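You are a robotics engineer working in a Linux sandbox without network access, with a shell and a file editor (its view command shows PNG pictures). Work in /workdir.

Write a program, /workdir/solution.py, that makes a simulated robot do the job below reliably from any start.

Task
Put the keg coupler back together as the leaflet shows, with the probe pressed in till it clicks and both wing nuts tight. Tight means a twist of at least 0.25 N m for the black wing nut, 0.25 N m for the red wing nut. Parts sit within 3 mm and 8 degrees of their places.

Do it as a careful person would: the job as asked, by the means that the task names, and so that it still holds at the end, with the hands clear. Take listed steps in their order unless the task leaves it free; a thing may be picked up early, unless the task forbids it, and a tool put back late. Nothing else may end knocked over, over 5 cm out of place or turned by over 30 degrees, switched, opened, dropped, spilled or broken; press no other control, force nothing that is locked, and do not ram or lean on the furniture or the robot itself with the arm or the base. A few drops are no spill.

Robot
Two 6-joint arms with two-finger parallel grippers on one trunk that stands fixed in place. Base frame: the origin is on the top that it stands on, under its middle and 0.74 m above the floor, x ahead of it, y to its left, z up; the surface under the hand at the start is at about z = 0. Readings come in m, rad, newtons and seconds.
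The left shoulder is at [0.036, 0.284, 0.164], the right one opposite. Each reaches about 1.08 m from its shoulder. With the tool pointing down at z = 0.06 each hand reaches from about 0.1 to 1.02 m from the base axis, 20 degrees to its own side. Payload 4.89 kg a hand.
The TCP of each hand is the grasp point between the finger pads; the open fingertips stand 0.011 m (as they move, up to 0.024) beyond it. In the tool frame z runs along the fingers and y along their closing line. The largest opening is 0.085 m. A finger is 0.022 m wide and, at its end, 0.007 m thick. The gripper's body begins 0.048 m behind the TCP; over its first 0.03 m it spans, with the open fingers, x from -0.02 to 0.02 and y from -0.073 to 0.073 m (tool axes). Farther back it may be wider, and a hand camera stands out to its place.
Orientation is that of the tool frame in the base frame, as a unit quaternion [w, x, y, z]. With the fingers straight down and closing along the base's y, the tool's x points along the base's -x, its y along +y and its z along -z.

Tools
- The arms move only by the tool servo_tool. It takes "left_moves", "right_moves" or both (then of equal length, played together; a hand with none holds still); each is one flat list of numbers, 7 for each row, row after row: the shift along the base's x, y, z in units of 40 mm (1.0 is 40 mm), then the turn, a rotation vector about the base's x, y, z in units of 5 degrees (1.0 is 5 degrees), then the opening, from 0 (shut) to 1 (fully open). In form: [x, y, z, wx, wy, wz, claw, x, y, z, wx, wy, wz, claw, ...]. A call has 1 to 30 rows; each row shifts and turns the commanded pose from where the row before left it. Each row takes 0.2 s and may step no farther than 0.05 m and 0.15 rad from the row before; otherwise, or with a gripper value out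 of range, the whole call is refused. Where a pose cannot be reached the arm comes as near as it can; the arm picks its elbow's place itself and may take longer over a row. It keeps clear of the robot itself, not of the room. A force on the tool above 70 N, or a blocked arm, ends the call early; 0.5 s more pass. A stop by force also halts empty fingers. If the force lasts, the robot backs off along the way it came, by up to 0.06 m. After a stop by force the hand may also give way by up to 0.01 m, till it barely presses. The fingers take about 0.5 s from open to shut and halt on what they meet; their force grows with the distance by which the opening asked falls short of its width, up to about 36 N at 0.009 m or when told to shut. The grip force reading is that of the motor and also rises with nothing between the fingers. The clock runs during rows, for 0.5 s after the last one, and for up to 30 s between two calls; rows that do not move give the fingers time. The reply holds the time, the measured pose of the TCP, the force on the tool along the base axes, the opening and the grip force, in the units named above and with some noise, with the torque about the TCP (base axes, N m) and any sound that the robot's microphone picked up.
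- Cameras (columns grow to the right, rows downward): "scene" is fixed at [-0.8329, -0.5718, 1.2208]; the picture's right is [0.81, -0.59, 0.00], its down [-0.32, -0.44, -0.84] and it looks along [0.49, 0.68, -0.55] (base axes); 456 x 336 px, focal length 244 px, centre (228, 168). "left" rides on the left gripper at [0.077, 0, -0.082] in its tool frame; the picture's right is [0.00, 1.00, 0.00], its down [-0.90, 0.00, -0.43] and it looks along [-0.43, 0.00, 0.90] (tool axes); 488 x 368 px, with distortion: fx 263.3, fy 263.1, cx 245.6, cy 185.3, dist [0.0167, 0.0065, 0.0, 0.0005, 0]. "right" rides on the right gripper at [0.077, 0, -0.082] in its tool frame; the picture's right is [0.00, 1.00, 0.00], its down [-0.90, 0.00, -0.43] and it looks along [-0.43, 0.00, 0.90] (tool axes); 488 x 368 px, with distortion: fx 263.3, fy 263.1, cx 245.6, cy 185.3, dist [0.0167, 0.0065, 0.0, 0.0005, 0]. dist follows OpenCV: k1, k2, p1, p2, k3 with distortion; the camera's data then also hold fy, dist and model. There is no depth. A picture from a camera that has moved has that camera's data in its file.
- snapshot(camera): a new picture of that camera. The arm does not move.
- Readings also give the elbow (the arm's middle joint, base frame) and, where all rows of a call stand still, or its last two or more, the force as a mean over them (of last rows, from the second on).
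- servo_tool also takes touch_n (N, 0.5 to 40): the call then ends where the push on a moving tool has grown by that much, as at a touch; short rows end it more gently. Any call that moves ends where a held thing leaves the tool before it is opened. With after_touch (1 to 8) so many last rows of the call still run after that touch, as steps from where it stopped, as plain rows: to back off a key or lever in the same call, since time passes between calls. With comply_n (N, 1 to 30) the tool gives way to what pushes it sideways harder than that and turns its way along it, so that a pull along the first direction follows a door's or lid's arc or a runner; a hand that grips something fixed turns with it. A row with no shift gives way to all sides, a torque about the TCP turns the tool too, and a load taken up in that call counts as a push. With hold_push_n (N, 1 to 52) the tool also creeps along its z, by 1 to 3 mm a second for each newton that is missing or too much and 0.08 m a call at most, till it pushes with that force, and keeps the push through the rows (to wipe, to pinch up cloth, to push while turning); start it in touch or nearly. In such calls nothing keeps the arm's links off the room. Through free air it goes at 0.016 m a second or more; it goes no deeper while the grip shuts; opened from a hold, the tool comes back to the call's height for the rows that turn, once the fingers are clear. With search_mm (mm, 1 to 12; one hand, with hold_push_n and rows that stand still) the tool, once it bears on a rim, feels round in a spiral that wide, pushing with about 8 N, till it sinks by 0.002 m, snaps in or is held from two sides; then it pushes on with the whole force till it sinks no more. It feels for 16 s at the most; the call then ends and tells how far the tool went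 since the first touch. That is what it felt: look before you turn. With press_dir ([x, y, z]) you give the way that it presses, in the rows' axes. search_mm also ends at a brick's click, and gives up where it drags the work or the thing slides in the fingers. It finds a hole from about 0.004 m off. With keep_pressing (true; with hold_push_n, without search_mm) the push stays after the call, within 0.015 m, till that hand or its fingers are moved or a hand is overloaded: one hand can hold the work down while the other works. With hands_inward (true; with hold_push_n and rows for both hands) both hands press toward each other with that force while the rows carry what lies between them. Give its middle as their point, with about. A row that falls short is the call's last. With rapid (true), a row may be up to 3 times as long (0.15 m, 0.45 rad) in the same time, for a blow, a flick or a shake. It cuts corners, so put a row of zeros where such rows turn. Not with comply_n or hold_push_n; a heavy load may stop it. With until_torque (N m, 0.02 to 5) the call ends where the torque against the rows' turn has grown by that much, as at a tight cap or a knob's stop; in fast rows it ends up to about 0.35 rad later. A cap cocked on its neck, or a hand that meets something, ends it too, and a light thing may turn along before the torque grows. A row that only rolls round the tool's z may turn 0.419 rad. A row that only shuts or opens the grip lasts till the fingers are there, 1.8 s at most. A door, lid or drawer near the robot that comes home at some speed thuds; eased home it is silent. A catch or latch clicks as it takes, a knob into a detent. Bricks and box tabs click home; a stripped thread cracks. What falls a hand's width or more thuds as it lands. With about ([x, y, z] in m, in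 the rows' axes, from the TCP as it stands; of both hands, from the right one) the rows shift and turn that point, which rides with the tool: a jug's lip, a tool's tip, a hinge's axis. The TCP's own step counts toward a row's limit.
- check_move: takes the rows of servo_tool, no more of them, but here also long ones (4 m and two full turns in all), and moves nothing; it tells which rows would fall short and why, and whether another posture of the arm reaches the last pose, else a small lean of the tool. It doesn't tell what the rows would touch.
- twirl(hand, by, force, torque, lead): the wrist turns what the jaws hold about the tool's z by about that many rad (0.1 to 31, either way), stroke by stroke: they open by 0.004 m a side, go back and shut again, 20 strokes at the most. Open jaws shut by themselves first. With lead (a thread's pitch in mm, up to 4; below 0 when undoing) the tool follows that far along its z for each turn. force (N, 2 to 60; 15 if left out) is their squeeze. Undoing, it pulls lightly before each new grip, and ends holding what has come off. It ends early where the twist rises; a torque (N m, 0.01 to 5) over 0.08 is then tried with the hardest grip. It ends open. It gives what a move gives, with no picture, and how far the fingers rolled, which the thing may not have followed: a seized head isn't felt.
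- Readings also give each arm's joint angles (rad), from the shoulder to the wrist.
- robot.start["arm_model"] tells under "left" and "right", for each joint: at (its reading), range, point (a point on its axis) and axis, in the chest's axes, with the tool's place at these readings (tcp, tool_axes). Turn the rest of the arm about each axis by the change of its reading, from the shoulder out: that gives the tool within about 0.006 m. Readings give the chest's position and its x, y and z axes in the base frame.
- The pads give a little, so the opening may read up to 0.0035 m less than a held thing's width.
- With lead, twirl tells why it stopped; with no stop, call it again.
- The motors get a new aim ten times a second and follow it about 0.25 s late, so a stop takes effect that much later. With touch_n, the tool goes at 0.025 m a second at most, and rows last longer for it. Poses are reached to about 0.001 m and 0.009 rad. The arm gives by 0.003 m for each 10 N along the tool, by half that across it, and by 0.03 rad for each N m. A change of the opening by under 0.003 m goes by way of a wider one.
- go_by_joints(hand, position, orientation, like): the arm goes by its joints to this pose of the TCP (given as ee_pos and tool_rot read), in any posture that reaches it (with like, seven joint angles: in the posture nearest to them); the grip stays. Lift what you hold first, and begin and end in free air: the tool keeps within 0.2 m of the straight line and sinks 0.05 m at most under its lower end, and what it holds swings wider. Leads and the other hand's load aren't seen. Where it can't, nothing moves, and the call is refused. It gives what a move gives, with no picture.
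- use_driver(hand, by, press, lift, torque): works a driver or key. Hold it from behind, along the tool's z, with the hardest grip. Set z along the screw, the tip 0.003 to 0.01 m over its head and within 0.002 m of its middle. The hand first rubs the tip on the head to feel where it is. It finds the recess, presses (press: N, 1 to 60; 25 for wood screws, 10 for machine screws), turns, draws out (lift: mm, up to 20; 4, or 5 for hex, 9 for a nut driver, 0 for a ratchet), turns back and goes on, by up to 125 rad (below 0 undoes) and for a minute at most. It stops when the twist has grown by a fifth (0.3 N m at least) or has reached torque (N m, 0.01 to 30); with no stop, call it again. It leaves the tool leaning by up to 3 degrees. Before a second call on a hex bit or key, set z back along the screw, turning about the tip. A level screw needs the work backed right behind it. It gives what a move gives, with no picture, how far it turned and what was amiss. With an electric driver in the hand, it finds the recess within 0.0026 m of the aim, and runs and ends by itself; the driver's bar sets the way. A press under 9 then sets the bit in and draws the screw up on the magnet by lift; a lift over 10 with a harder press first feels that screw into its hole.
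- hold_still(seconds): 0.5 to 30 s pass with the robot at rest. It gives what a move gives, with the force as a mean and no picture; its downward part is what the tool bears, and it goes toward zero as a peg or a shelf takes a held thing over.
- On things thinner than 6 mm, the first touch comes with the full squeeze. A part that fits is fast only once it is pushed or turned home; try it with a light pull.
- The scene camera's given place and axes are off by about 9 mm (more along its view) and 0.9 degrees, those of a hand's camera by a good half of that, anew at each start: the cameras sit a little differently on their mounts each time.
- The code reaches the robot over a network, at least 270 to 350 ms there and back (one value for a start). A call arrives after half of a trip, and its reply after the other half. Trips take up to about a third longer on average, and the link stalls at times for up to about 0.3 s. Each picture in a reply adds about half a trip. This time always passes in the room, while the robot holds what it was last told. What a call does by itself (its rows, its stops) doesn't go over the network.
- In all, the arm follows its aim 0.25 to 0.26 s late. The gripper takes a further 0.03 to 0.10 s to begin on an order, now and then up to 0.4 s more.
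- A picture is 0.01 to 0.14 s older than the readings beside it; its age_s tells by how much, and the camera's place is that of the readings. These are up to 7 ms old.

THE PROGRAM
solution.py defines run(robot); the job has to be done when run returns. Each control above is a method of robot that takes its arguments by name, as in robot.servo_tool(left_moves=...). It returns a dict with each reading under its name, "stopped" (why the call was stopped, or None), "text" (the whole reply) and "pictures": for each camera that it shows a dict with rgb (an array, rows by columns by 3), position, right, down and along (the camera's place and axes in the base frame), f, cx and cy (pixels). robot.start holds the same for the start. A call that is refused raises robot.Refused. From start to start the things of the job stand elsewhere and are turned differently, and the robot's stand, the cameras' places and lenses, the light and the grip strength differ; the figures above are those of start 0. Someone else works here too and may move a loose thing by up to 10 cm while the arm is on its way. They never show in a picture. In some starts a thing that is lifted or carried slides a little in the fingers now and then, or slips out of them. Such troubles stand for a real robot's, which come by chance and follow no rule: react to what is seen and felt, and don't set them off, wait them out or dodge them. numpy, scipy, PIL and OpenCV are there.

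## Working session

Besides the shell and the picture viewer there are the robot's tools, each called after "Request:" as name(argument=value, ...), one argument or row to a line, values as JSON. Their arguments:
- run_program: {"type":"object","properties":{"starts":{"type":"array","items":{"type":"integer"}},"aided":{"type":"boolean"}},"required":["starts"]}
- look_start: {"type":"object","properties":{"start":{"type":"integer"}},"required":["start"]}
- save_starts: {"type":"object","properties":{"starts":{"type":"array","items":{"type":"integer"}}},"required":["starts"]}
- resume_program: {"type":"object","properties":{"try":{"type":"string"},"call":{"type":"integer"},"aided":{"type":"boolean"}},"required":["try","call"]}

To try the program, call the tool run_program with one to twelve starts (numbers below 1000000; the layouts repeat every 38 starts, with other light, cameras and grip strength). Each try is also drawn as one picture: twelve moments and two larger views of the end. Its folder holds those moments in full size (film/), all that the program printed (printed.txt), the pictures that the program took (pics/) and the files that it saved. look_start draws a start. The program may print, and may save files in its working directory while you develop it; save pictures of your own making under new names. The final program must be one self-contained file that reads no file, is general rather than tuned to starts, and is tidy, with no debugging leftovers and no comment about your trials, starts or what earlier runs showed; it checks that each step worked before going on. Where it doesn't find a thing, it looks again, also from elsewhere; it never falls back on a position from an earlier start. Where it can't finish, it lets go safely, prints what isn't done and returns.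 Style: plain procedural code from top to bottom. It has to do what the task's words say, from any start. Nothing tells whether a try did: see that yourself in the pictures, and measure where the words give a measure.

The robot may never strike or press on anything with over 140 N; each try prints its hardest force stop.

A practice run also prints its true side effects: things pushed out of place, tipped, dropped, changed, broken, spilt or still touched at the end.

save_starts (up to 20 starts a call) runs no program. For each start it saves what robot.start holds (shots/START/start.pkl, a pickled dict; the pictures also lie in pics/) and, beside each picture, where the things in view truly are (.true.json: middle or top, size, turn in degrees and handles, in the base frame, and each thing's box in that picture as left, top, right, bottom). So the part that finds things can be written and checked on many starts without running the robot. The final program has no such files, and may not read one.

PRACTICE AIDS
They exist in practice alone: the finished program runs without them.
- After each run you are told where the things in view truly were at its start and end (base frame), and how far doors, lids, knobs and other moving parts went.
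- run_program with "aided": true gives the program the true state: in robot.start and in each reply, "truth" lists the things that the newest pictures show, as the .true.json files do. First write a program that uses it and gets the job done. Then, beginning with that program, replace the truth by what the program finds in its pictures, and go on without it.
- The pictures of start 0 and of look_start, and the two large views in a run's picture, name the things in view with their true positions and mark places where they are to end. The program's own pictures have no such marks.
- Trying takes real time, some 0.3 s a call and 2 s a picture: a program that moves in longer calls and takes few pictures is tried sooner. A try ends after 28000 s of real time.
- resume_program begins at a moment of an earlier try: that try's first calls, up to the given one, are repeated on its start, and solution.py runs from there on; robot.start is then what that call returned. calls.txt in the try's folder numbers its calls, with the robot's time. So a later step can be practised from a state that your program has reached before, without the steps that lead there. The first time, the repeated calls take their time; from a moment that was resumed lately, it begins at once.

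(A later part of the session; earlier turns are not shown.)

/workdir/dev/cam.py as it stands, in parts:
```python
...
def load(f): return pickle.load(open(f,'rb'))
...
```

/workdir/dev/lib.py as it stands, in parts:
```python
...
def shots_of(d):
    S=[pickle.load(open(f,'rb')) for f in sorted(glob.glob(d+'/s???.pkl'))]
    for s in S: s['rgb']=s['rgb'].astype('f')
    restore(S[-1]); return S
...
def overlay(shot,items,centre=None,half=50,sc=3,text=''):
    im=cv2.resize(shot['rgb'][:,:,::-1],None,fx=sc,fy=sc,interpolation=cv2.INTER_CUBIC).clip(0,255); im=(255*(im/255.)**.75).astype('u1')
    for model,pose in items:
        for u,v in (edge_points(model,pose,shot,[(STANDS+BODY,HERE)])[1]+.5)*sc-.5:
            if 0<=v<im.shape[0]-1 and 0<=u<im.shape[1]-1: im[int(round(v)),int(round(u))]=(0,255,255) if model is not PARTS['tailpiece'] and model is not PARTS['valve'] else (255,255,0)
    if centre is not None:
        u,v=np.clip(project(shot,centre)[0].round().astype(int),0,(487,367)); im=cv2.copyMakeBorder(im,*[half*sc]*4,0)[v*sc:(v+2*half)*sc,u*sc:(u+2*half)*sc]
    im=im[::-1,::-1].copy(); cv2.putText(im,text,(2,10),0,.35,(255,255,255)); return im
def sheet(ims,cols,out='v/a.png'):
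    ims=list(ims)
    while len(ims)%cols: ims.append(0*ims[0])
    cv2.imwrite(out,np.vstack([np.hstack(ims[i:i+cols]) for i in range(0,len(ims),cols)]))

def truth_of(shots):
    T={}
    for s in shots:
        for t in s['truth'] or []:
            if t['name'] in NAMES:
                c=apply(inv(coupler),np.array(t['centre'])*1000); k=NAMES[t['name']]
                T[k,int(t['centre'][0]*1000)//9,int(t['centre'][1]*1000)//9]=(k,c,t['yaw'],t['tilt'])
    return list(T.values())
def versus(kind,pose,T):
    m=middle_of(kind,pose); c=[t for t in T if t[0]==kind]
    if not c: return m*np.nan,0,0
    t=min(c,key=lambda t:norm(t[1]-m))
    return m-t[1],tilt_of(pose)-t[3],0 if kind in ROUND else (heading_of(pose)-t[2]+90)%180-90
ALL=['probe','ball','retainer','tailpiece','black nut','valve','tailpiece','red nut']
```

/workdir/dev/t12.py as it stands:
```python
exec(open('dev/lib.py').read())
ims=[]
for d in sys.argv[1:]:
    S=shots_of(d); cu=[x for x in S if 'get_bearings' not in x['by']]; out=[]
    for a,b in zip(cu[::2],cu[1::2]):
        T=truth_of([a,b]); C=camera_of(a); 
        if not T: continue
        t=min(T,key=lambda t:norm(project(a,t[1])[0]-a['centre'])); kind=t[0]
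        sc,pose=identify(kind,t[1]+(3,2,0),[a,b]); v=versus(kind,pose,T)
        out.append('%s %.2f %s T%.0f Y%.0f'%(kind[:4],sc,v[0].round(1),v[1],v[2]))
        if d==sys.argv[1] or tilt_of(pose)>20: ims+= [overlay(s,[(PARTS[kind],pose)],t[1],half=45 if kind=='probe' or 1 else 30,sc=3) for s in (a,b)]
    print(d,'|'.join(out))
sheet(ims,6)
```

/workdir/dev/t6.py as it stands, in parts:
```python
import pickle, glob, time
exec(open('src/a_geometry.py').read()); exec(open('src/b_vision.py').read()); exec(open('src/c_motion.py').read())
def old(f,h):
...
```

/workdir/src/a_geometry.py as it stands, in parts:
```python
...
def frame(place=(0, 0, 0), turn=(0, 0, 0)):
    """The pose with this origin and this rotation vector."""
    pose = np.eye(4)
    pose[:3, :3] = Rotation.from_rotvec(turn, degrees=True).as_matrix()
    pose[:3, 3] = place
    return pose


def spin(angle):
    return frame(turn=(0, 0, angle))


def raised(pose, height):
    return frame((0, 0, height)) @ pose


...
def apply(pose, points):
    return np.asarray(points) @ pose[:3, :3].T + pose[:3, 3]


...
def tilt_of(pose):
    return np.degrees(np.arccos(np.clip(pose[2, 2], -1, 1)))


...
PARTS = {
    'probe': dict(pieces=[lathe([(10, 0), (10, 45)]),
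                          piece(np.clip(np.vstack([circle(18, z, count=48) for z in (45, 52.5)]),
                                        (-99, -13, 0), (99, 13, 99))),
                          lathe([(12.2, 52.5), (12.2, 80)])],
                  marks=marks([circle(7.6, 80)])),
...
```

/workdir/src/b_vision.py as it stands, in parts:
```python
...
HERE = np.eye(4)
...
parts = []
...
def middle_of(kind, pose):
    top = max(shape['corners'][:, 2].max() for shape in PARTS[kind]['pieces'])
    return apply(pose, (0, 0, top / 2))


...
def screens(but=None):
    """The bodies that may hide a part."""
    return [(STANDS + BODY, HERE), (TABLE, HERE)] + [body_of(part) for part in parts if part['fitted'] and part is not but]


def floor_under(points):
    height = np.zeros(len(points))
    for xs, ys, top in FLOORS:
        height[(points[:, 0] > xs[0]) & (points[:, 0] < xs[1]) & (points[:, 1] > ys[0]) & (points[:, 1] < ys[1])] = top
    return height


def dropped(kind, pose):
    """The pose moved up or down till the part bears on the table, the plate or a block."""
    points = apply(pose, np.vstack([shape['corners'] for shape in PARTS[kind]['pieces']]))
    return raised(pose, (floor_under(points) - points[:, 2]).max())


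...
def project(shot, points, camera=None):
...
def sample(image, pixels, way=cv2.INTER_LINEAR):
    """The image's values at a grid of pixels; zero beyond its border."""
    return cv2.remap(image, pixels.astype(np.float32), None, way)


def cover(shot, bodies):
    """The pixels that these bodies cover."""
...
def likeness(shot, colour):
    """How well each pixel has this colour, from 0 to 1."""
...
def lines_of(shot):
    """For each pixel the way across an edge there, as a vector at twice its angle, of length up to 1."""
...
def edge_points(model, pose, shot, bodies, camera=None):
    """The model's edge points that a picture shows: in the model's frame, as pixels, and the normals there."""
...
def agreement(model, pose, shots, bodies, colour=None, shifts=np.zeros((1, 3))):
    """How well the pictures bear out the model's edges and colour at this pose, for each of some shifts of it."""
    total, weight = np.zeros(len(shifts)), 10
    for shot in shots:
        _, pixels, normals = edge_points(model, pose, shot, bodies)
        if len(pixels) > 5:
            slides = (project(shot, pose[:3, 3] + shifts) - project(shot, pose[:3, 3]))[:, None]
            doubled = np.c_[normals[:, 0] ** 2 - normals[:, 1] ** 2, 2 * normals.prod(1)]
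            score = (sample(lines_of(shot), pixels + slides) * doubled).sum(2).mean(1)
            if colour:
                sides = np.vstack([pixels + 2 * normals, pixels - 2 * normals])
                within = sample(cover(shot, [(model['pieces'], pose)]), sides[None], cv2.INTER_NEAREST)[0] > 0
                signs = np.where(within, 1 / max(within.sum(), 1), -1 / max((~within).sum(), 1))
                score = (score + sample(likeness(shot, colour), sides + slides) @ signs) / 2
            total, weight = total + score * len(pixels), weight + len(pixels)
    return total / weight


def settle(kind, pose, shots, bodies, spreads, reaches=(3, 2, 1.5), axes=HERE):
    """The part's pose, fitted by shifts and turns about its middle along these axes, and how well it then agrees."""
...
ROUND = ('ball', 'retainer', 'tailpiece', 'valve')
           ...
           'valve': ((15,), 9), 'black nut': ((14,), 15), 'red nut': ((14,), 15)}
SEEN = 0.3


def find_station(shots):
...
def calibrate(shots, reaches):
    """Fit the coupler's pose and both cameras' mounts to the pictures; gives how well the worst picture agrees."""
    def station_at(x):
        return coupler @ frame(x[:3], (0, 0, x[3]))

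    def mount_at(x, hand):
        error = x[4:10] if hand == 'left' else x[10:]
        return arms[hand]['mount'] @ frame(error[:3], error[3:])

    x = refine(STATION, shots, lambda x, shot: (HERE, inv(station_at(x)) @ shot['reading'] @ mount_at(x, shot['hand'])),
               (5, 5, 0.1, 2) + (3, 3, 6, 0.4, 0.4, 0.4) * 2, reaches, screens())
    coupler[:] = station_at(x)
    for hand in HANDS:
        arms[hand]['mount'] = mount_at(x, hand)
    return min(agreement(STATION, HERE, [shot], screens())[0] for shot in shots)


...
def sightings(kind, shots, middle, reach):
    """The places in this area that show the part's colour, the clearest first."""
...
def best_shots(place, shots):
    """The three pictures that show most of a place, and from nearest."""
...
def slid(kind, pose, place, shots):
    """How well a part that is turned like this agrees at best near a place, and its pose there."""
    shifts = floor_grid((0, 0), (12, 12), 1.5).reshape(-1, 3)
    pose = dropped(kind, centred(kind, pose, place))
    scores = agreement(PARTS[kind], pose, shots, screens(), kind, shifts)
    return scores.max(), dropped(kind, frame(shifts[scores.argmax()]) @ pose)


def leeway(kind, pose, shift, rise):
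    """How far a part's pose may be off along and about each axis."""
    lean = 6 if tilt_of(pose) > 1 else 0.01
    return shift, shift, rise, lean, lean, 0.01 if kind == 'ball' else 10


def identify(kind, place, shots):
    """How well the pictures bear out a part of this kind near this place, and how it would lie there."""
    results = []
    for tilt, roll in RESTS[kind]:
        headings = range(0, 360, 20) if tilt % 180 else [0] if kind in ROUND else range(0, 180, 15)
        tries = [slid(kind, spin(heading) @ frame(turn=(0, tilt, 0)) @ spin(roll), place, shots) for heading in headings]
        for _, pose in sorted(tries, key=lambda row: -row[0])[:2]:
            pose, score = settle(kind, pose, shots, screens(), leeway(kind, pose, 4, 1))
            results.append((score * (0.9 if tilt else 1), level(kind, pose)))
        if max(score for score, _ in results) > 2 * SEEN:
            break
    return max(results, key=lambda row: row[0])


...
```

View /workdir/v/a.png

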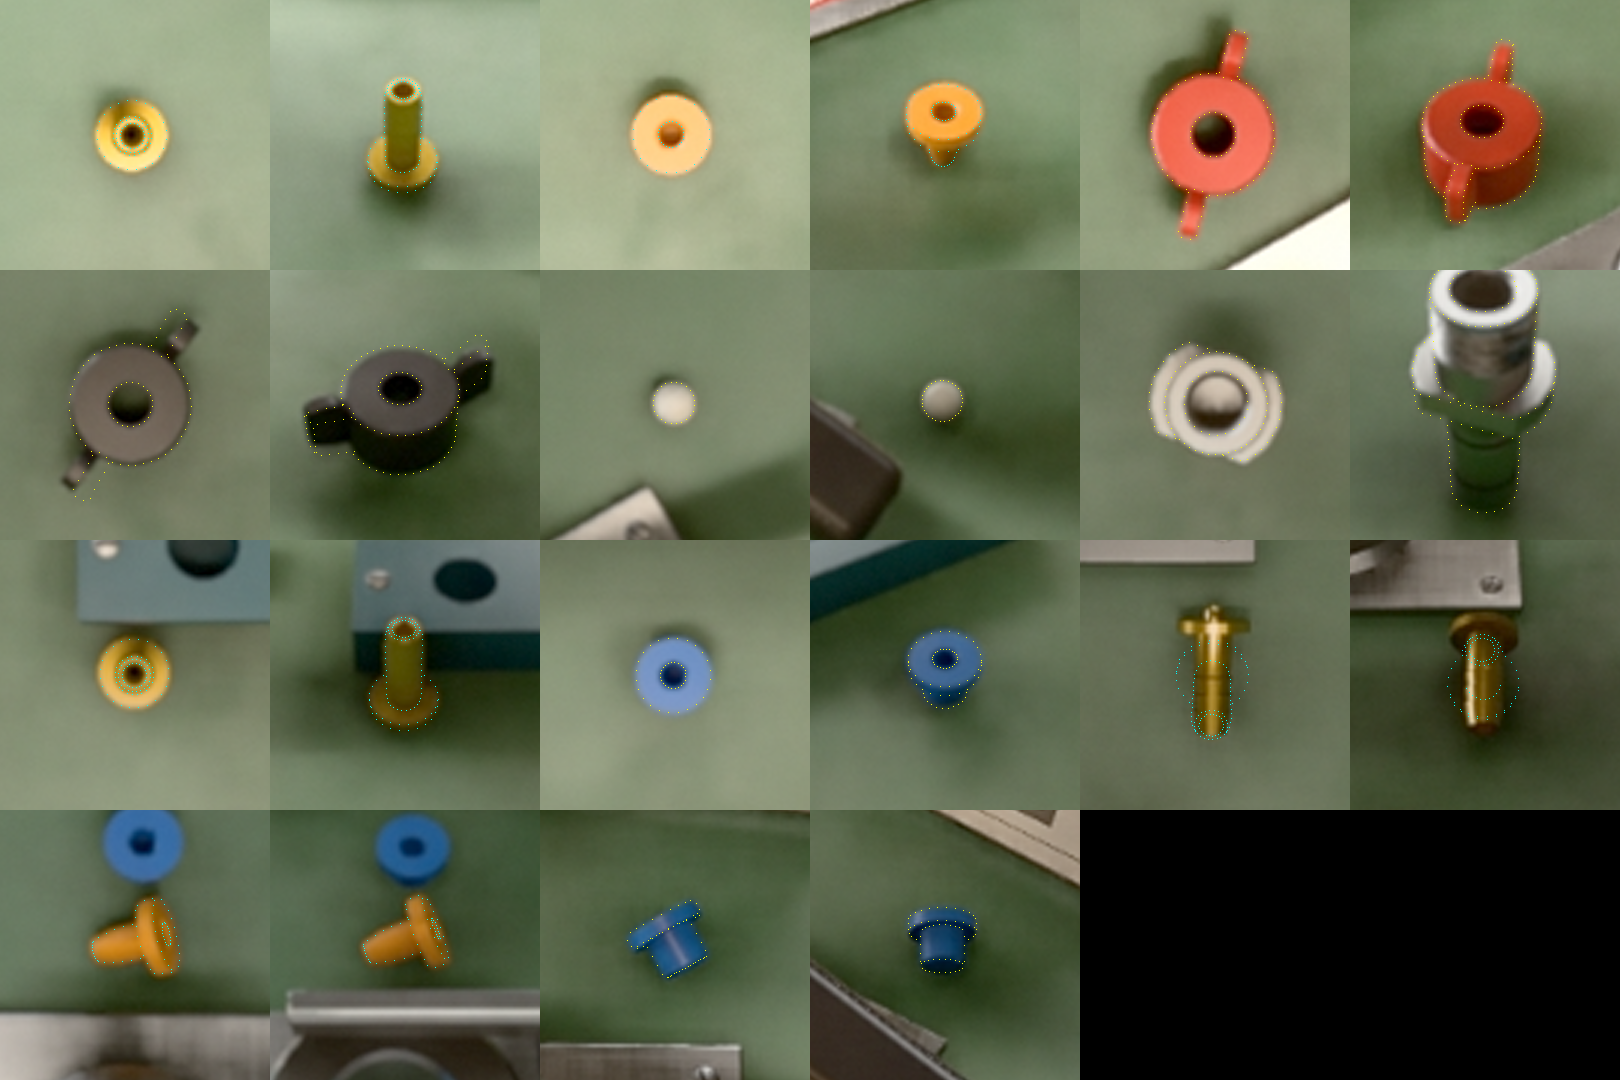

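```bash
cd /workdir && python - <<'E'
s=open('src/b_vision.py').read()
s=s.replace("headings = range(0, 360, 20) if tilt % 180 else [0] if kind in ROUND else range(0, 180, 15)","headings = range(0, 360, 10) if tilt % 180 else [0] if kind in ROUND else range(0, 180, 6)")
s=s.replace("""leeway(kind, pose, 4, 1))
            results""","""leeway(kind, pose, 4, 0.5), (4, 3, 2, 1.5))
            results""")
open('src/b_vision.py','w').write(s)
E
export OMP_NUM_THREADS=1; python dev/t12.py runs/019_start{3,18,17,9} > /tmp/a.txt & python dev/t12.py runs/018_start{6,8} runs/019_start{5,11,14} > /tmp/b.txt; wait; cat /tmp/a.txt /tmp/b.txt
```

```text
runs/019_start3 tail 0.69 [-0.2  0.1  0.4] T0 Y0|valv 0.62 [ 0.2  0.3 -0.7] T0 Y0|red  0.73 [-0.3  0.8 -0.4] T0 Y0|blac 0.56 [0.  0.6 0.1] T0 Y-0|ball 0.62 [0.2 0.3 0.2] T0 Y0|prob 0.62 [ 0.7 -0.1 -0.1] T0 Y0|tail 0.54 [0.  0.1 0.6] T0 Y0|reta 0.75 [-0.   0.  -0.7] T0 Y0
runs/019_start18 valv 0.79 [ 0.1  0.  -0.9] T0 Y0|reta 0.74 [ 0.2  0.  -0.8] T0 Y0|red  0.72 [-0.  -0.3 -0.5] T0 Y0|tail 0.30 [-6.5  0.2  9.2] T-76 Y0|prob 0.36 [-0.4  0.6 -0.1] T0 Y1|blac 0.61 [-0.2 -0.1 -0. ] T0 Y0|ball 0.59 [ 0.7  0.1 -0.6] T0 Y0|tail 0.58 [0.1 0.3 0.2] T0 Y0
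runs/019_start17 red  0.75 [ 0.2 -0.  -0.1] T0 Y-0|tail 0.57 [-0.   0.1  0.6] T0 Y0|valv 0.42 [0.6 0.4 0.6] T2 Y0|reta 0.79 [ 0.2  0.3 -0.6] T0 Y0|prob 0.59 [-0.4  0.1 -0.1] T0 Y0|ball 0.65 [0.6 0.2 0.1] T0 Y0|tail 0.57 [0.  0.3 0.6] T0 Y0|blac 0.60 [ 0.2 -0.1 -0.5] T0 Y-0
runs/019_start9 red  0.76 [ 0.1  0.1 -0.5] T0 Y0|blac 0.57 [ 0.3  0.  -0.5] T0 Y-0|valv 0.69 [ 0.1  0.1 -0.5] T0 Y0|reta 0.71 [ 0.   0.1 -0.7] T0 Y0|tail 0.50 [ 0.1 -0.2  0.6] T0 Y0|tail 0.58 [-0.  -0.   0.2] T0 Y0|ball 0.50 [ 0.2 -0.2 -0.1] T0 Y0|prob 0.58 [ 0.3  0.4 -0.1] T0 Y1
runs/018_start6 tail 0.57 [ 0.1 -0.1  0.2] T0 Y0|valv 0.75 [ 0.1  0.  -0.7] T0 Y0|blac 0.61 [-0.3 -0.5 -0.5] T0 Y-0|reta 0.50 [0.2 0.2 0.3] T-2 Y0|red  0.75 [ 0.2  0.3 -0.3] T0 Y0|tail 0.55 [ 0.1 -0.3  0.3] T0 Y0|ball 0.64 [0.3 0.2 0.1] T0 Y0|prob 0.43 [1.  0.1 0.1] T0 Y-1
runs/018_start8 tail 0.49 [ 0.6  0.5 -0.4] T0 Y0|valv 0.79 [ 0.2  0.3 -0.6] T0 Y0|red  0.73 [-0.6  0.8 -0.2] T0 Y-0|prob 0.59 [0.6 0.2 0.5] T0 Y1|reta 0.76 [-0.   0.3 -0.8] T0 Y0|blac 0.56 [-0.2  0.3  0.1] T0 Y0|tail 0.66 [-0.1  0.1  0.7] T0 Y0|ball 0.49 [-0.   0.1  0. ] T0 Y0
runs/019_start5 tail 0.53 [-0.3 -0.2  0.4] T0 Y0|valv 0.36 [-0.5 -0.4 -0.9] T0 Y0|red  0.70 [-0.2 -0.6 -0.3] T0 Y0|blac 0.55 [-0.6 -0.2  0. ] T0 Y0|reta 0.75 [-0.2  0.3 -0.4] T0 Y0|prob 0.42 [ 1.1  0.  -0.2] T0 Y1|ball 0.69 [0.4 0.1 0.1] T0 Y0|tail 0.57 [-0.2  0.3  0.1] T0 Y0
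runs/019_start11 tail 0.49 [-0.2 -0.3  0.3] T0 Y0|valv 0.67 [-0.1 -0.3 -0.9] T0 Y0|red  0.73 [-0.1 -0.4 -0.3] T0 Y-0|prob 0.61 [ 0.   0.9 -0.5] T0 Y-1|ball 0.52 [-0.2 -0.1 -0.4] T0 Y0|blac 0.58 [-0.5  0.3  0. ] T0 Y-0|reta 0.75 [-0.1  0.1 -0.6] T0 Y0|tail 0.57 [-0.2  0.1  0. ] T0 Y0
runs/019_start14 valv 0.75 [ 0.1  0.1 -0.7] T0 Y0|red  0.70 [ 0.4 -0.3 -0.4] T0 Y-0|blac 0.56 [-0.5  0.  -0.2] T0 Y1|tail 0.61 [-0.1 -0.1  0.1] T0 Y0|tail 0.57 [-0.5  0.1  0.4] T0 Y0|ball 0.53 [ 0.1  0.1 -0.6] T0 Y0|reta 0.75 [-0.2  0.  -0.8] T0 Y0|prob 0.55 [ 0.2  0.6 -0.5] T0 Y2
```

```bash
cd /workdir && python - <<'E'
s=open('src/b_vision.py').read()
s=s.replace('''    """The pose moved up or down till the part bears on the table, the plate or a block."""
    points = apply(pose, np.vstack([shape['corners'] for shape in PARTS[kind]['pieces']]))
    return raised(pose, (floor_under(points) - points[:, 2]).max())
''','''    """The pose moved up or down till the part bears on the table, the plate or the block under its middle."""
    points = apply(pose, np.vstack([shape['corners'] for shape in PARTS[kind]['pieces']]))
    return raised(pose, floor_under(middle_of(kind, pose)[None])[0] - points[:, 2].min())
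''')
s=s.replace('''def leeway(kind, pose, shift, rise):
    """How far a part's pose may be off along and about each axis."""
    lean = 6 if tilt_of(pose) > 1 else 0.01
    return shift, shift, rise, lean, lean, 0.01 if kind == 'ball' else 10
''','''def leeway(kind, pose):
    """How far the pose of a part at rest may be off along and about each axis."""
    rise, lean = (2, 6) if tilt_of(pose) > 1 else (0.05, 0.01)
    return 4, 4, rise, lean, lean, 0.01 if kind == 'ball' else 10
''')
s=s.replace("leeway(kind, pose, 4, 0.5)","leeway(kind, pose)")
open('src/b_vision.py','w').write(s)
E
export OMP_NUM_THREADS=1; python dev/t12.py runs/019_start{18,17} > /tmp/a.txt & python dev/t12.py runs/018_start{6,8} > /tmp/b.txt; wait; cat /tmp/a.txt /tmp/b.txt; grep -n "search_mm" dev/*.py | head
```

```text
runs/019_start18 valv 0.79 [ 0.2  0.  -1.2] T0 Y0|reta 0.73 [ 0.2  0.  -1.2] T0 Y0|red  0.71 [ 0.  -0.3 -0.7] T0 Y0|tail 0.28 [-7.1  0.1  6.5] T-78 Y0|prob 0.34 [-0.1  0.6 -0.7] T0 Y2|blac 0.59 [-0.2 -0.1 -0.7] T0 Y0|ball 0.58 [ 0.8  0.2 -0.8] T0 Y0|tail 0.58 [ 0.1  0.3 -0.2] T0 Y0
runs/019_start17 red  0.75 [ 0.2 -0.  -0.2] T0 Y-0|tail 0.56 [0.  0.1 0.3] T0 Y0|valv 0.42 [0.6 0.4 0.8] T2 Y0|reta 0.78 [ 0.2  0.3 -0.7] T0 Y0|prob 0.59 [-0.4  0.1 -0.2] T0 Y0|ball 0.63 [ 0.7  0.2 -0.3] T0 Y0|tail 0.56 [0.  0.3 0.3] T0 Y0|blac 0.59 [ 0.2 -0.1 -0.2] T0 Y-0
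runs/018_start6 tail 0.57 [ 0.1 -0.2  0.4] T0 Y0|valv 0.75 [ 0.   0.  -0.6] T0 Y0|blac 0.60 [-0.3 -0.5 -0.1] T0 Y-0|reta 0.50 [ 0.8  0.4 -0.6] T-2 Y0|red  0.75 [ 0.1  0.3 -0.1] T0 Y0|tail 0.55 [ 0.1 -0.3  0.4] T0 Y0|ball 0.64 [ 0.4  0.2 -0.2] T0 Y0|prob 0.43 [ 1.   0.1 -0.1] T0 Y-2
runs/018_start8 tail 0.49 [ 0.7  0.6 -0.8] T1 Y0|valv 0.76 [ 0.1  0.2 -0.5] T0 Y0|red  0.72 [-0.7  0.8 -0. ] T0 Y-0|prob 0.59 [ 0.5  0.1 -0. ] T0 Y0|reta 0.73 [-0.1  0.3 -0.5] T0 Y0|blac 0.56 [-0.2  0.3 -0. ] T0 Y0|tail 0.66 [-0.   0.1  0.5] T0 Y0|ball 0.48 [ 0.   0.1 -0.1] T0 Y0
```

```bash
cd /workdir && python - <<'E'
s=open('src/b_vision.py').read()
s=s.replace("return coupler @ frame(x[:3], (0, 0, x[3]))","return coupler @ frame((x[0], x[1], 0), (0, 0, x[2]))")
s=s.replace("error = x[4:10] if hand == 'left' else x[10:]","error = x[3:9] if hand == 'left' else x[9:]")
s=s.replace("(5, 5, 0.1, 2) + (3, 3, 6","(5, 5, 2) + (3, 3, 6")
open('src/b_vision.py','w').write(s)
E
cat > dev/t13.py <<'E'
exec(open('dev/lib.py').read())
S=shots_of('runs/019_start18'); cu=[x for x in S if 'get_bearings' not in x['by']]
a,b=cu[6:8]; T=truth_of([a,b]); t=min(T,key=lambda t:norm(project(a,t[1])[0]-a['centre'])); kind=t[0]; print(t)
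ims=[]
for h in (170,180,190):
    sc,pose=slid(kind,spin(h)@frame(turn=(0,101,0)),t[1]+(3,2,0),[a,b]); print(h,sc,middle_of(kind,pose))
    pose,sc=settle(kind,pose,[a,b],screens(),leeway(kind,pose),(4,3,2,1.5)); print(sc,tilt_of(pose),middle_of(kind,pose))
    ims+=[overlay(s,[(PARTS[kind],pose)],t[1],half=40,sc=4) for s in (a,b)]
for s in (a,b):
    u,v=project(s,t[1])[0].round().astype(int); m=likeness(s,kind)[v-40:v+40,u-40:u+40][::-1,::-1]; ims.append(cv2.cvtColor(cv2.resize((m*255).astype('u1'),None,fx=4,fy=4),cv2.COLOR_GRAY2BGR))
sheet(ims,4)
E
python dev/t13.py
```

```text
('tailpiece', array([-82.29715849, -57.17499651,   8.71730391]), 92.0, 101)
170 0.2584080538678209 [-80.79715849 -55.17499651   8.08392927]
0.27978047994903943 97.5675518367772 [-81.37808712 -54.92080395  10.31177699]
180 0.2816367532756425 [-82.29715849 -58.17499651   8.08392927]
0.31967950176456933 100.21756391153245 [-81.98990273 -57.49720202   8.14233126]
190 0.24966658629632948 [-80.79715849 -58.17499651   8.08392927]
0.268888712560183 99.12016503553994 [-82.26754451 -58.61405383   8.69786286]
```

View /workdir/v/a.png

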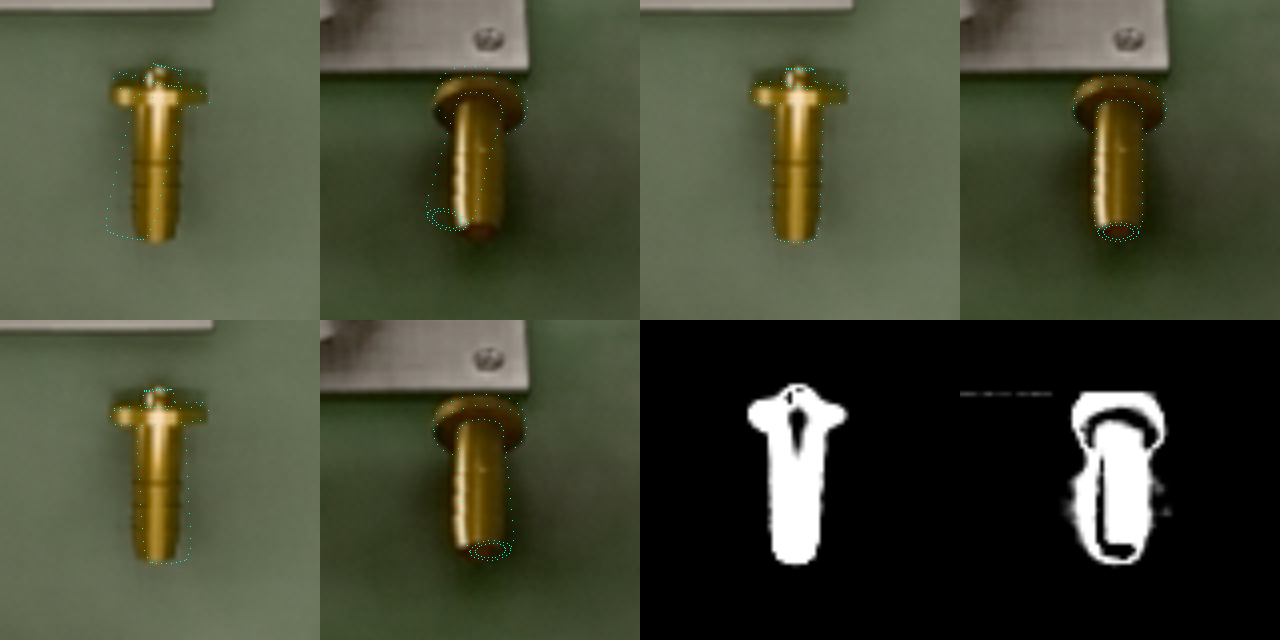

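```bash
cd /workdir && python - <<'E'
s=open('src/b_vision.py').read()
s=s.replace("sides = np.vstack([pixels + 2 * normals, pixels - 2 * normals])","sides = np.vstack([pixels + side * normals for side in SIDES])")
s=s.replace("SEEN = 0.3\n","SEEN = 0.3\nSIDES = (-2, 2)\n")
open('src/b_vision.py','w').write(s)
E
cat > dev/t14.py <<'E'
exec(open('dev/lib.py').read())
SIDES=eval(sys.argv[1]); tr={};fa={};wr={}
for d in sys.argv[2:]:
    S=shots_of(d); cu=[x for x in S if 'get_bearings' not in x['by']]; sv=[x for x in S if 'get_bearings' in x['by']]; parts[:]=[]
    for a,b in zip(cu[::2],cu[1::2]):
        T=truth_of([a,b])
        if not T: continue
        t=min(T,key=lambda t:norm(project(a,t[1])[0]-a['centre'])); kind=t[0]
        sc,pose=identify(kind,t[1]+(3,2,0),[a,b]); v=versus(kind,pose,T)
        (tr if abs(v[1])<8 and norm(v[0])<2 else wr).setdefault(kind,[]).append(round(sc,2))
    T=truth_of(S)
    for kind in set(ALL):
        pl=[p for p in sightings(kind,sv,apply(inv(coupler),(260,0,0))[:2],(290,520))[:6] if all(t[0]!=kind or norm((t[1]-p)[:2])>30 for t in T)][:2]
        for p in pl: fa.setdefault(kind,[]).append(round(identify(kind,p,best_shots(p,sv))[0],2))
for k in tr: print(SIDES,k,'true',*sorted(tr[k])[:4],'| wrong',*wr.get(k,[]),'| false',*sorted(fa.get(k,[]))[::-1][:4])
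E
export OMP_NUM_THREADS=1; D="runs/019_start18 runs/019_start17 runs/019_start5 runs/018_start6 runs/018_start8"; python dev/t14.py "(-2,2)" $D > /tmp/a.txt & python dev/t14.py "(-3.5,-1.5,2.5,4.5)" $D > /tmp/b.txt; wait; cat /tmp/a.txt /tmp/b.txt
```

```text
(-2, 2) valve true 0.31 0.42 0.75 0.76 | wrong | false 0.32 0.21 0.18 0.15
(-2, 2) retainer true 0.5 0.73 0.73 0.74 | wrong | false 0.24 0.23 0.23 0.22
(-2, 2) red nut true 0.7 0.71 0.72 0.75 | wrong | false
(-2, 2) probe true 0.34 0.43 0.43 0.59 | wrong | false 0.32 0.28 0.27 0.27
(-2, 2) black nut true 0.55 0.56 0.59 0.59 | wrong | false 0.42 0.4 0.4 0.35
(-2, 2) ball true 0.48 0.58 0.63 0.64 | wrong | false 0.33 0.32 0.29 0.28
(-2, 2) tailpiece true 0.49 0.53 0.55 0.56 | wrong 0.28 | false 0.33 0.27 0.25 0.23
(-3.5, -1.5, 2.5, 4.5) valve true 0.3 0.43 0.75 0.76 | wrong | false 0.31 0.24 0.14 0.14
(-3.5, -1.5, 2.5, 4.5) retainer true 0.49 0.73 0.74 0.75 | wrong | false 0.25 0.24 0.24 0.24
(-3.5, -1.5, 2.5, 4.5) red nut true 0.7 0.72 0.72 0.76 | wrong | false
(-3.5, -1.5, 2.5, 4.5) tailpiece true 0.33 0.5 0.54 0.54 | wrong | false 0.36 0.27 0.26 0.26
(-3.5, -1.5, 2.5, 4.5) probe true 0.35 0.43 0.43 0.58 | wrong | false 0.33 0.29 0.29 0.28
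(-3.5, -1.5, 2.5, 4.5) black nut true 0.55 0.56 0.58 0.6 | wrong | false 0.44 0.41 0.4 0.38
(-3.5, -1.5, 2.5, 4.5) ball true 0.53 0.55 0.65 0.67 | wrong | false 0.38 0.37 0.3 0.3
```

```bash
cd /workdir && sed -i 's/^SIDES = (-2, 2)/SIDES = (-3.5, -1.5, 2.5, 4.5)/' src/b_vision.py && cat > dev/t15.py <<'E'
exec(open('dev/lib.py').read())
ims=[]
def show(kind,pose,shots,text):
    for s in shots[:2]:
        m=middle_of(kind,pose); ims.append(overlay(s,[(PARTS[kind],pose)],m,half=32,sc=3,text=text))
    u,v=np.clip(project(s,m)[0].round().astype(int),0,(487,367)); L=np.pad(likeness(s,kind),32)[v:v+64,u:u+64][::-1,::-1]; ims.append(cv2.cvtColor(cv2.resize((L*255).astype('u1'),None,fx=3,fy=3),cv2.COLOR_GRAY2BGR))
for d in sys.argv[1:]:
    S=shots_of(d); cu=[x for x in S if 'get_bearings' not in x['by']]; sv=[x for x in S if 'get_bearings' in x['by']]; parts[:]=[]
    for a,b in zip(cu[::2],cu[1::2]):
        T=truth_of([a,b])
        if not T: continue
        t=min(T,key=lambda t:norm(project(a,t[1])[0]-a['centre'])); kind=t[0]
        sc,pose=identify(kind,t[1]+(3,2,0),[a,b]); v=versus(kind,pose,T)
        if sc<.44: show(kind,pose,[a,b],'TRUE %s %.2f'%(kind,sc))
    T=truth_of(S)
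    for kind in set(ALL):
        pl=[p for p in sightings(kind,sv,apply(inv(coupler),(260,0,0))[:2],(290,520))[:6] if all(t[0]!=kind or norm((t[1]-p)[:2])>30 for t in T)][:2]
        for p in pl:
            b=best_shots(p,sv); sc,pose=identify(kind,p,b)
            if sc>.3: show(kind,pose,b,'false %s %.2f'%(kind,sc))
sheet(ims[:63],9)
E
python dev/t15.py runs/019_start18 runs/019_start17 runs/019_start5 runs/018_start6 runs/018_start8
```

```text
(no output)
```

View /workdir/v/a.png

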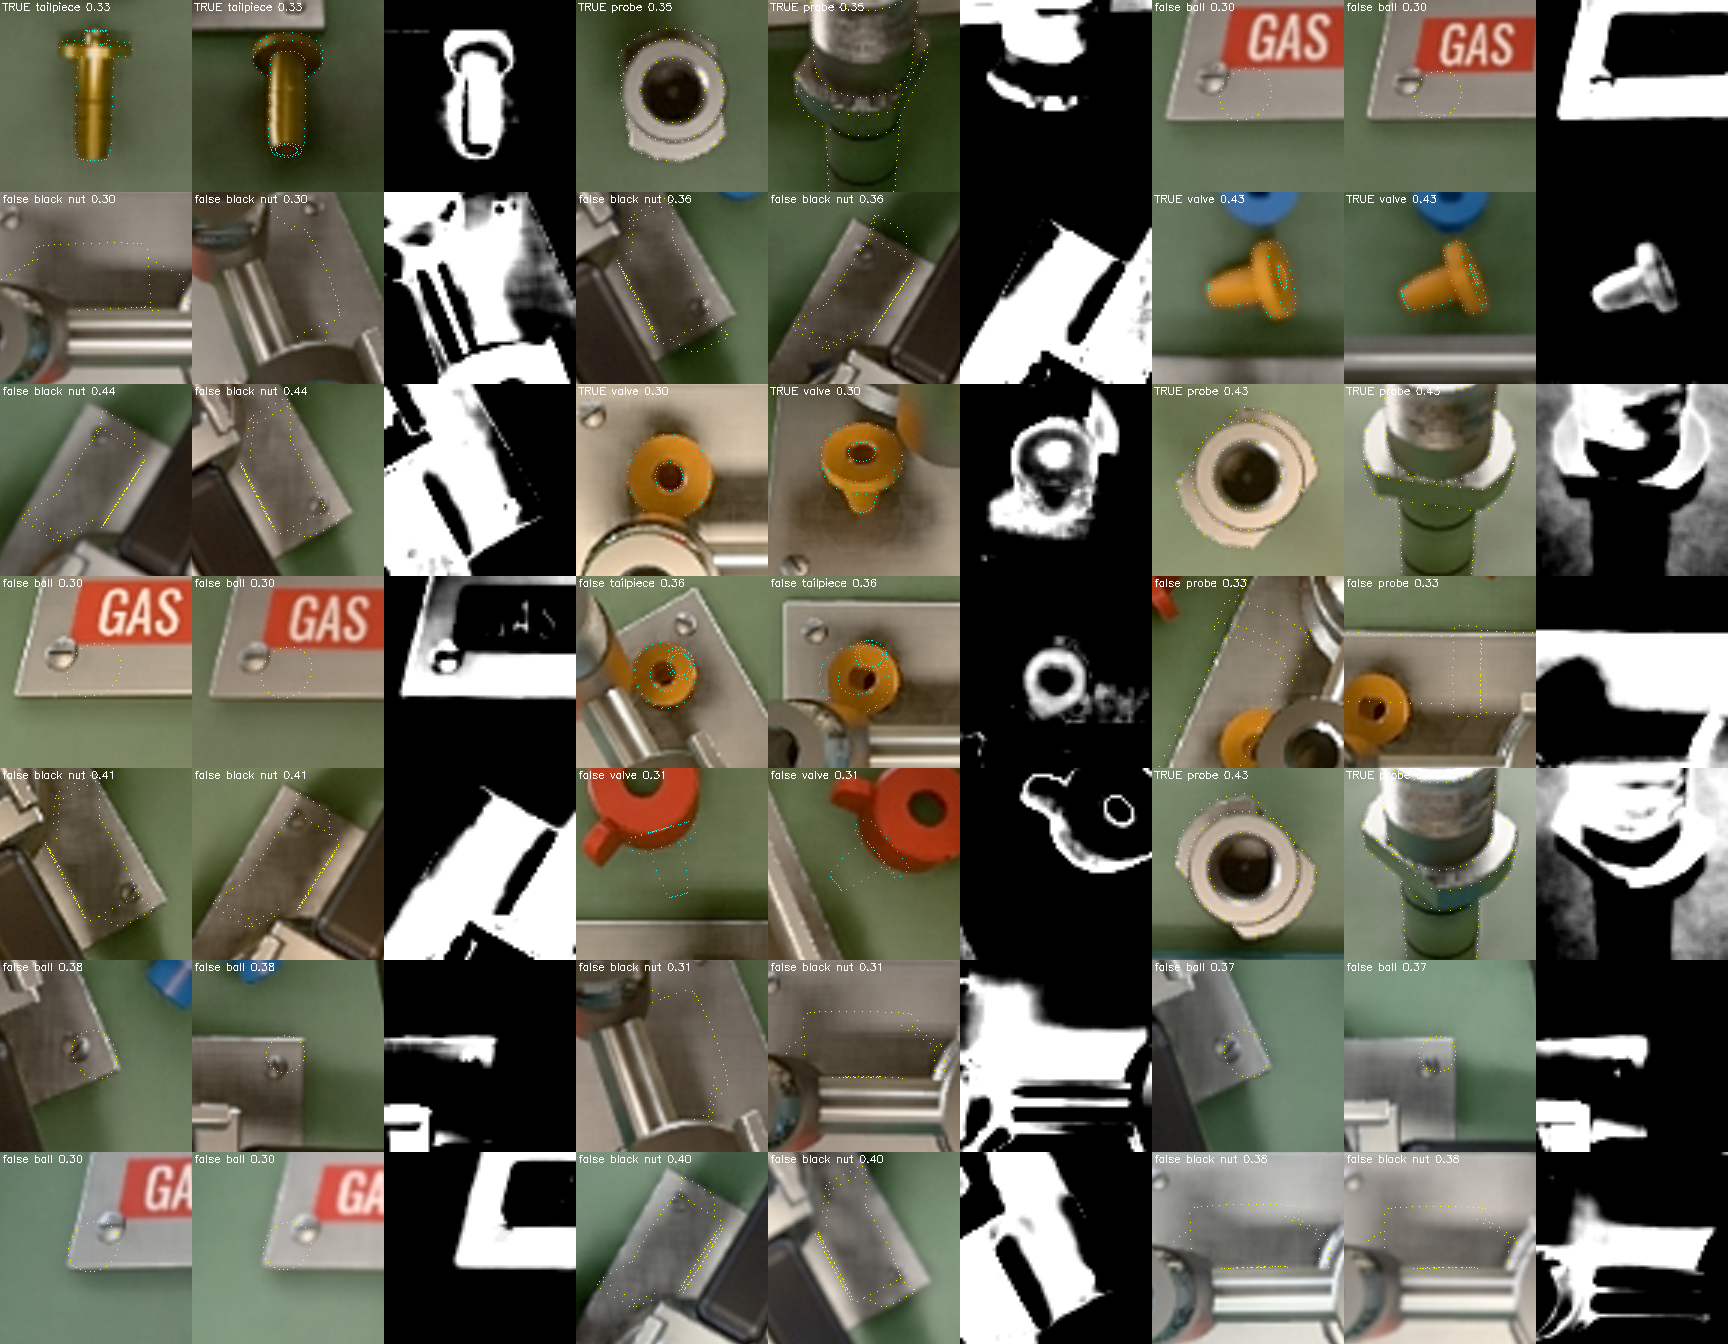

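```bash
cd /workdir && cat > dev/t16.py <<'E'
exec(open('dev/lib.py').read())
for d in sys.argv[1:]:
    R=[]
    S=shots_of(d); cu=[x for x in S if 'get_bearings' not in x['by']]; sv=[x for x in S if 'get_bearings' in x['by']]; parts[:]=[]
    TT=truth_of(S)
    for a,b in zip(cu[::2],cu[1::2]):
        T=truth_of([a,b])
        if not T: continue
        t=min(T,key=lambda t:norm(project(a,t[1])[0]-a['centre'])); kind=t[0]
        for lab,sh in (('tc',[a,b]),('ts',best_shots(t[1],sv))):
            sc,pose=identify(kind,t[1]+(3,2,0),sh); v=versus(kind,pose,T)
            R.append((lab if abs(v[1])<8 and norm(v[0])<3 else 'w',kind,pose,[s['n'] for s in sh],sc))
        for k in set(ALL):
            pl=[p for p in sightings(k,[a,b],t[1][:2],(90,90))[:3] if all(u[0]!=k or norm((u[1]-p)[:2])>30 for u in TT)][:1]
            for p in pl:
                if slid(k,HERE,p,[a,b])[0]>.12:
                    sc,pose=identify(k,p,[a,b]); R.append(('fc',k,pose,[a['n'],b['n']],sc))
    for kind in set(ALL):
        pl=[p for p in sightings(kind,sv,apply(inv(coupler),(260,0,0))[:2],(290,520))[:6] if all(t[0]!=kind or norm((t[1]-p)[:2])>30 for t in TT)][:2]
        for p in pl:
            b=best_shots(p,sv); sc,pose=identify(kind,p,b); R.append(('fs',kind,pose,[s['n'] for s in b],sc))
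    pickle.dump(R,open(d+'/cands.pkl','wb'))
E
export OMP_NUM_THREADS=1; time (python dev/t16.py runs/019_start{18,17,5,9} & python dev/t16.py runs/018_start{6,8,19} runs/019_start0; wait)
```

```text
real	5m22.917s
user	9m23.522s
sys	0m2.421s
```

```bash
cd /workdir && cat > dev/t17.py <<'E'
exec(open('dev/lib.py').read())
def lines2(shot,mode):
    key='l'+mode
    if key not in shot:
        im=shot['rgb']
        if mode=='log': im=100*np.log(im+25)
        if mode=='chr':
            im=100*np.log(im+25); m=im.mean(2,keepdims=True); im=m+2.5*(im-m)
        t=dict(rgb=im.astype('f')); shot[key]=lines_of(t)
    return shot[key]
def feats(kind,pose,shots):
    F={}
    rows={m:[] for m in ('lin','log','chr')}; ang=[]; col=[]; sid=[]; quad=[]
    for i,s in enumerate(shots):
        _,px,n=edge_points(PARTS[kind],pose,s,screens())
        if len(px)<6: continue
        dbl=np.c_[n[:,0]**2-n[:,1]**2,2*n.prod(1)]
        for m in rows:
            rows[m].append(np.max([(sample(lines2(s,m),(px+o*n)[None])[0]*dbl).sum(1) for o in (-.5,0,.5)],axis=0))
        ang.append((np.arctan2(dbl[:,1],dbl[:,0])//(np.pi/2)).astype(int)%4); sid.append(np.full(len(px),i))
        c=px-px.mean(0); quad.append((c[:,0]>0)*2+(c[:,1]>0))
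        cv=cv2.erode(cover(s,[(PARTS[kind]['pieces'],pose)]),np.ones((3,3)))>0; col.append(likeness(s,kind)[cv].mean() if cv.any() else 0)
    if not ang: return None
    ang=np.concatenate(ang); sid=np.concatenate(sid); quad=np.concatenate(quad)
    for m in rows:
        v=np.concatenate(rows[m]); F[m]=v.sum()/(len(v)+10)
        g=np.sort([v[ang==k].sum()/((ang==k).sum()+3) for k in range(4)]); F[m+'A']=g[:2].mean()
        F[m+'M']=np.median(v)
        F[m+'F']=(v>.25).sum()/(len(v)+10)
    F['col']=np.mean(col)
    return F
D=[]
for f in glob.glob('runs/*/cands.pkl'):
    S=shots_of(f[:-10]); parts[:]=[]
    for lab,kind,pose,ns,sc in pickle.load(open(f,'rb')):
        F=feats(kind,pose,[S[n] for n in ns])
        if F: F['old']=sc; D.append((lab,kind,F,f[5:-10]))
pickle.dump(D,open('/tmp/D.pkl','wb'))
print([(d[1],d[3]) for d in D if d[0]=='w'])
for key in D[0][2]:
    o=key+': '
    for t,f in (('tc','fc'),('ts','fs')):
        o+=' '+t+' '+' '.join('%s%.2f'%(k[:2],v) for v,k in sorted((d[2][key],d[1]) for d in D if d[0]==t)[:4])+' | '+' '.join('%s%.2f'%(k[:2],v) for v,k in sorted((d[2][key],d[1]) for d in D if d[0]==f)[::-1][:4])+' ||'
    print(o)
E
python dev/t17.py
```

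```text
[]
lin:  tc ta0.30 ta0.34 ba0.48 re0.49 | va0.46 ta0.40 pr0.36 ta0.35 || ts ta0.27 ta0.37 pr0.41 pr0.44 | bl0.43 ta0.39 bl0.38 bl0.37 ||
linA:  tc ta0.21 ta0.28 va0.31 ba0.38 | va0.40 ta0.32 ta0.31 ta0.26 || ts ta0.21 ta0.28 pr0.35 ta0.40 | ta0.36 ta0.31 ta0.30 bl0.27 ||
linM:  tc ta0.29 ta0.38 ta0.57 pr0.57 | ta0.64 va0.61 ta0.60 ba0.57 || ts ta0.17 ta0.44 pr0.47 pr0.57 | ta0.73 bl0.68 re0.62 va0.61 ||
linF:  tc ta0.51 ta0.52 ba0.61 ba0.70 | va0.61 bl0.61 ta0.59 bl0.58 || ts ta0.44 ta0.57 pr0.66 pr0.66 | bl0.61 bl0.60 bl0.60 bl0.58 ||
log:  tc ta0.38 ta0.38 ba0.45 va0.52 | va0.48 ta0.40 ta0.38 bl0.35 || ts ta0.29 ta0.45 pr0.47 pr0.49 | bl0.46 ta0.38 bl0.38 bl0.38 ||
logA:  tc ta0.26 va0.27 ta0.32 ba0.34 | va0.42 ta0.31 ta0.30 ta0.26 || ts ta0.22 ta0.34 ta0.39 pr0.43 | ta0.36 ta0.30 ta0.28 bl0.28 ||
logM:  tc ta0.41 ta0.47 pr0.66 re0.67 | ta0.78 va0.65 ta0.54 ba0.47 || ts ta0.22 ta0.56 pr0.57 pr0.57 | bl0.73 ta0.69 va0.59 bl0.52 ||
logF:  tc ta0.56 ta0.56 ba0.61 ba0.73 | va0.64 ta0.59 bl0.59 bl0.58 || ts ta0.46 ta0.65 ta0.67 pr0.68 | bl0.61 bl0.60 bl0.60 bl0.59 ||
chr:  tc ba0.46 ta0.47 ta0.48 re0.52 | va0.56 ta0.42 ta0.37 ta0.37 || ts ta0.41 pr0.49 ta0.49 pr0.51 | bl0.47 ta0.40 ta0.39 bl0.38 ||
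chrA:  tc va0.25 ta0.32 ba0.34 ta0.41 | va0.48 ta0.33 ta0.31 ta0.27 || ts ta0.35 ta0.41 ta0.42 pr0.46 | ta0.37 ta0.36 bl0.29 ta0.29 ||
chrM:  tc ta0.63 ta0.66 pr0.68 pr0.70 | va0.79 ta0.77 ta0.59 ba0.56 || ts ta0.54 pr0.60 pr0.61 pr0.62 | bl0.78 ta0.69 bl0.53 va0.52 ||
chrF:  tc ba0.61 ta0.66 ta0.68 va0.73 | va0.70 ta0.61 bl0.59 bl0.58 || ts ta0.61 ta0.63 ta0.71 pr0.71 | bl0.61 bl0.60 bl0.60 bl0.59 ||
col:  tc va0.46 pr0.51 ba0.53 pr0.58 | ba1.00 ba1.00 ba1.00 ba0.99 || ts pr0.37 va0.49 ta0.51 pr0.54 | re1.00 re1.00 re1.00 re1.00 ||
old:  tc va0.30 ta0.33 pr0.35 pr0.43 | bl0.43 pr0.39 ta0.35 ba0.35 || ts pr0.28 ta0.41 va0.42 va0.45 | bl0.44 bl0.41 bl0.40 ba0.38 ||
```

```bash
cd /workdir && python - <<'E'
s=open('dev/t17.py').read()
s=s.replace("    F['col']=np.mean(col)\n","""    F['col']=np.mean(col)
    e=agreement(PARTS[kind],pose,shots,screens())[0]; cc=2*agreement(PARTS[kind],pose,shots,screens(),kind)[0]-e
    F={'cc':cc,'chr':F['chr'],'m25':.75*F['chr']+.25*cc,'m35':.65*F['chr']+.35*cc,'m50':.5*F['chr']+.5*cc,'A25':.45*F['chr']+.3*F['chrA']+.25*cc,'gate':F['chr']*min(1,F['col']/.4)}
""").replace("[:4])+' | '","[:6])+' | '").replace("[::-1][:4])","[::-1][:6])").replace("' ||'","'\\n    '")
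open('dev/t17.py','w').write(s)
E
python dev/t17.py
```

```text
[]
cc:  tc va0.01 pr0.25 pr0.25 pr0.30 ba0.42 ba0.48 | bl0.65 pr0.53 bl0.53 pr0.53 bl0.51 bl0.51
     ts ta0.21 pr0.24 va0.27 ta0.41 va0.45 bl0.48 | bl0.65 pr0.62 bl0.61 bl0.59 ba0.59 bl0.59
    
chr:  tc ba0.46 ta0.47 ta0.48 re0.52 va0.54 pr0.56 | va0.56 ta0.42 ta0.37 ta0.37 bl0.36 bl0.36
     ts ta0.41 pr0.49 ta0.49 pr0.51 pr0.52 ta0.52 | bl0.47 ta0.40 ta0.39 bl0.38 bl0.38 bl0.36
    
m25:  tc ba0.46 ta0.48 pr0.50 va0.53 va0.53 re0.55 | va0.45 ta0.43 bl0.42 ta0.40 pr0.39 bl0.39
     ts pr0.45 ta0.51 pr0.52 pr0.53 pr0.53 va0.55 | bl0.46 bl0.43 bl0.43 ta0.43 bl0.41 bl0.38
    
m35:  tc va0.46 ba0.46 pr0.47 ta0.48 va0.53 pr0.54 | bl0.45 ta0.43 pr0.41 ta0.41 va0.41 bl0.40
     ts pr0.42 pr0.53 pr0.53 pr0.54 ta0.54 ta0.55 | bl0.46 bl0.46 bl0.45 ta0.44 bl0.42 bl0.41
    
m50:  tc va0.35 pr0.43 ba0.47 pr0.47 pr0.48 ta0.48 | bl0.50 pr0.44 ta0.43 ta0.42 bl0.42 pr0.38
     ts pr0.38 ta0.46 va0.49 ta0.52 pr0.52 pr0.55 | bl0.51 bl0.48 ta0.46 bl0.46 bl0.45 bl0.45
    
A25:  tc ba0.43 ta0.44 va0.45 pr0.49 va0.52 re0.54 | va0.43 ta0.40 bl0.38 ta0.34 ta0.33 ta0.32
     ts pr0.43 ta0.49 pr0.51 pr0.52 va0.53 pr0.53 | ta0.42 bl0.41 bl0.40 bl0.38 bl0.35 bl0.33
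    
gate:  tc ba0.46 ta0.47 ta0.48 re0.52 va0.54 pr0.56 | ta0.37 bl0.36 bl0.36 ba0.35 pr0.34 pr0.34
     ts ta0.41 pr0.48 pr0.49 ta0.49 pr0.51 ta0.52 | bl0.47 ta0.40 bl0.38 bl0.38 bl0.36 va0.35
    
old:  tc va0.30 ta0.33 pr0.35 pr0.43 va0.43 pr0.43 | bl0.43 pr0.39 ta0.35 ba0.35 bl0.34 ba0.34
     ts pr0.28 ta0.41 va0.42 va0.45 ta0.45 ta0.47 | bl0.44 bl0.41 bl0.40 ba0.38 bl0.38 bl0.38
    
```

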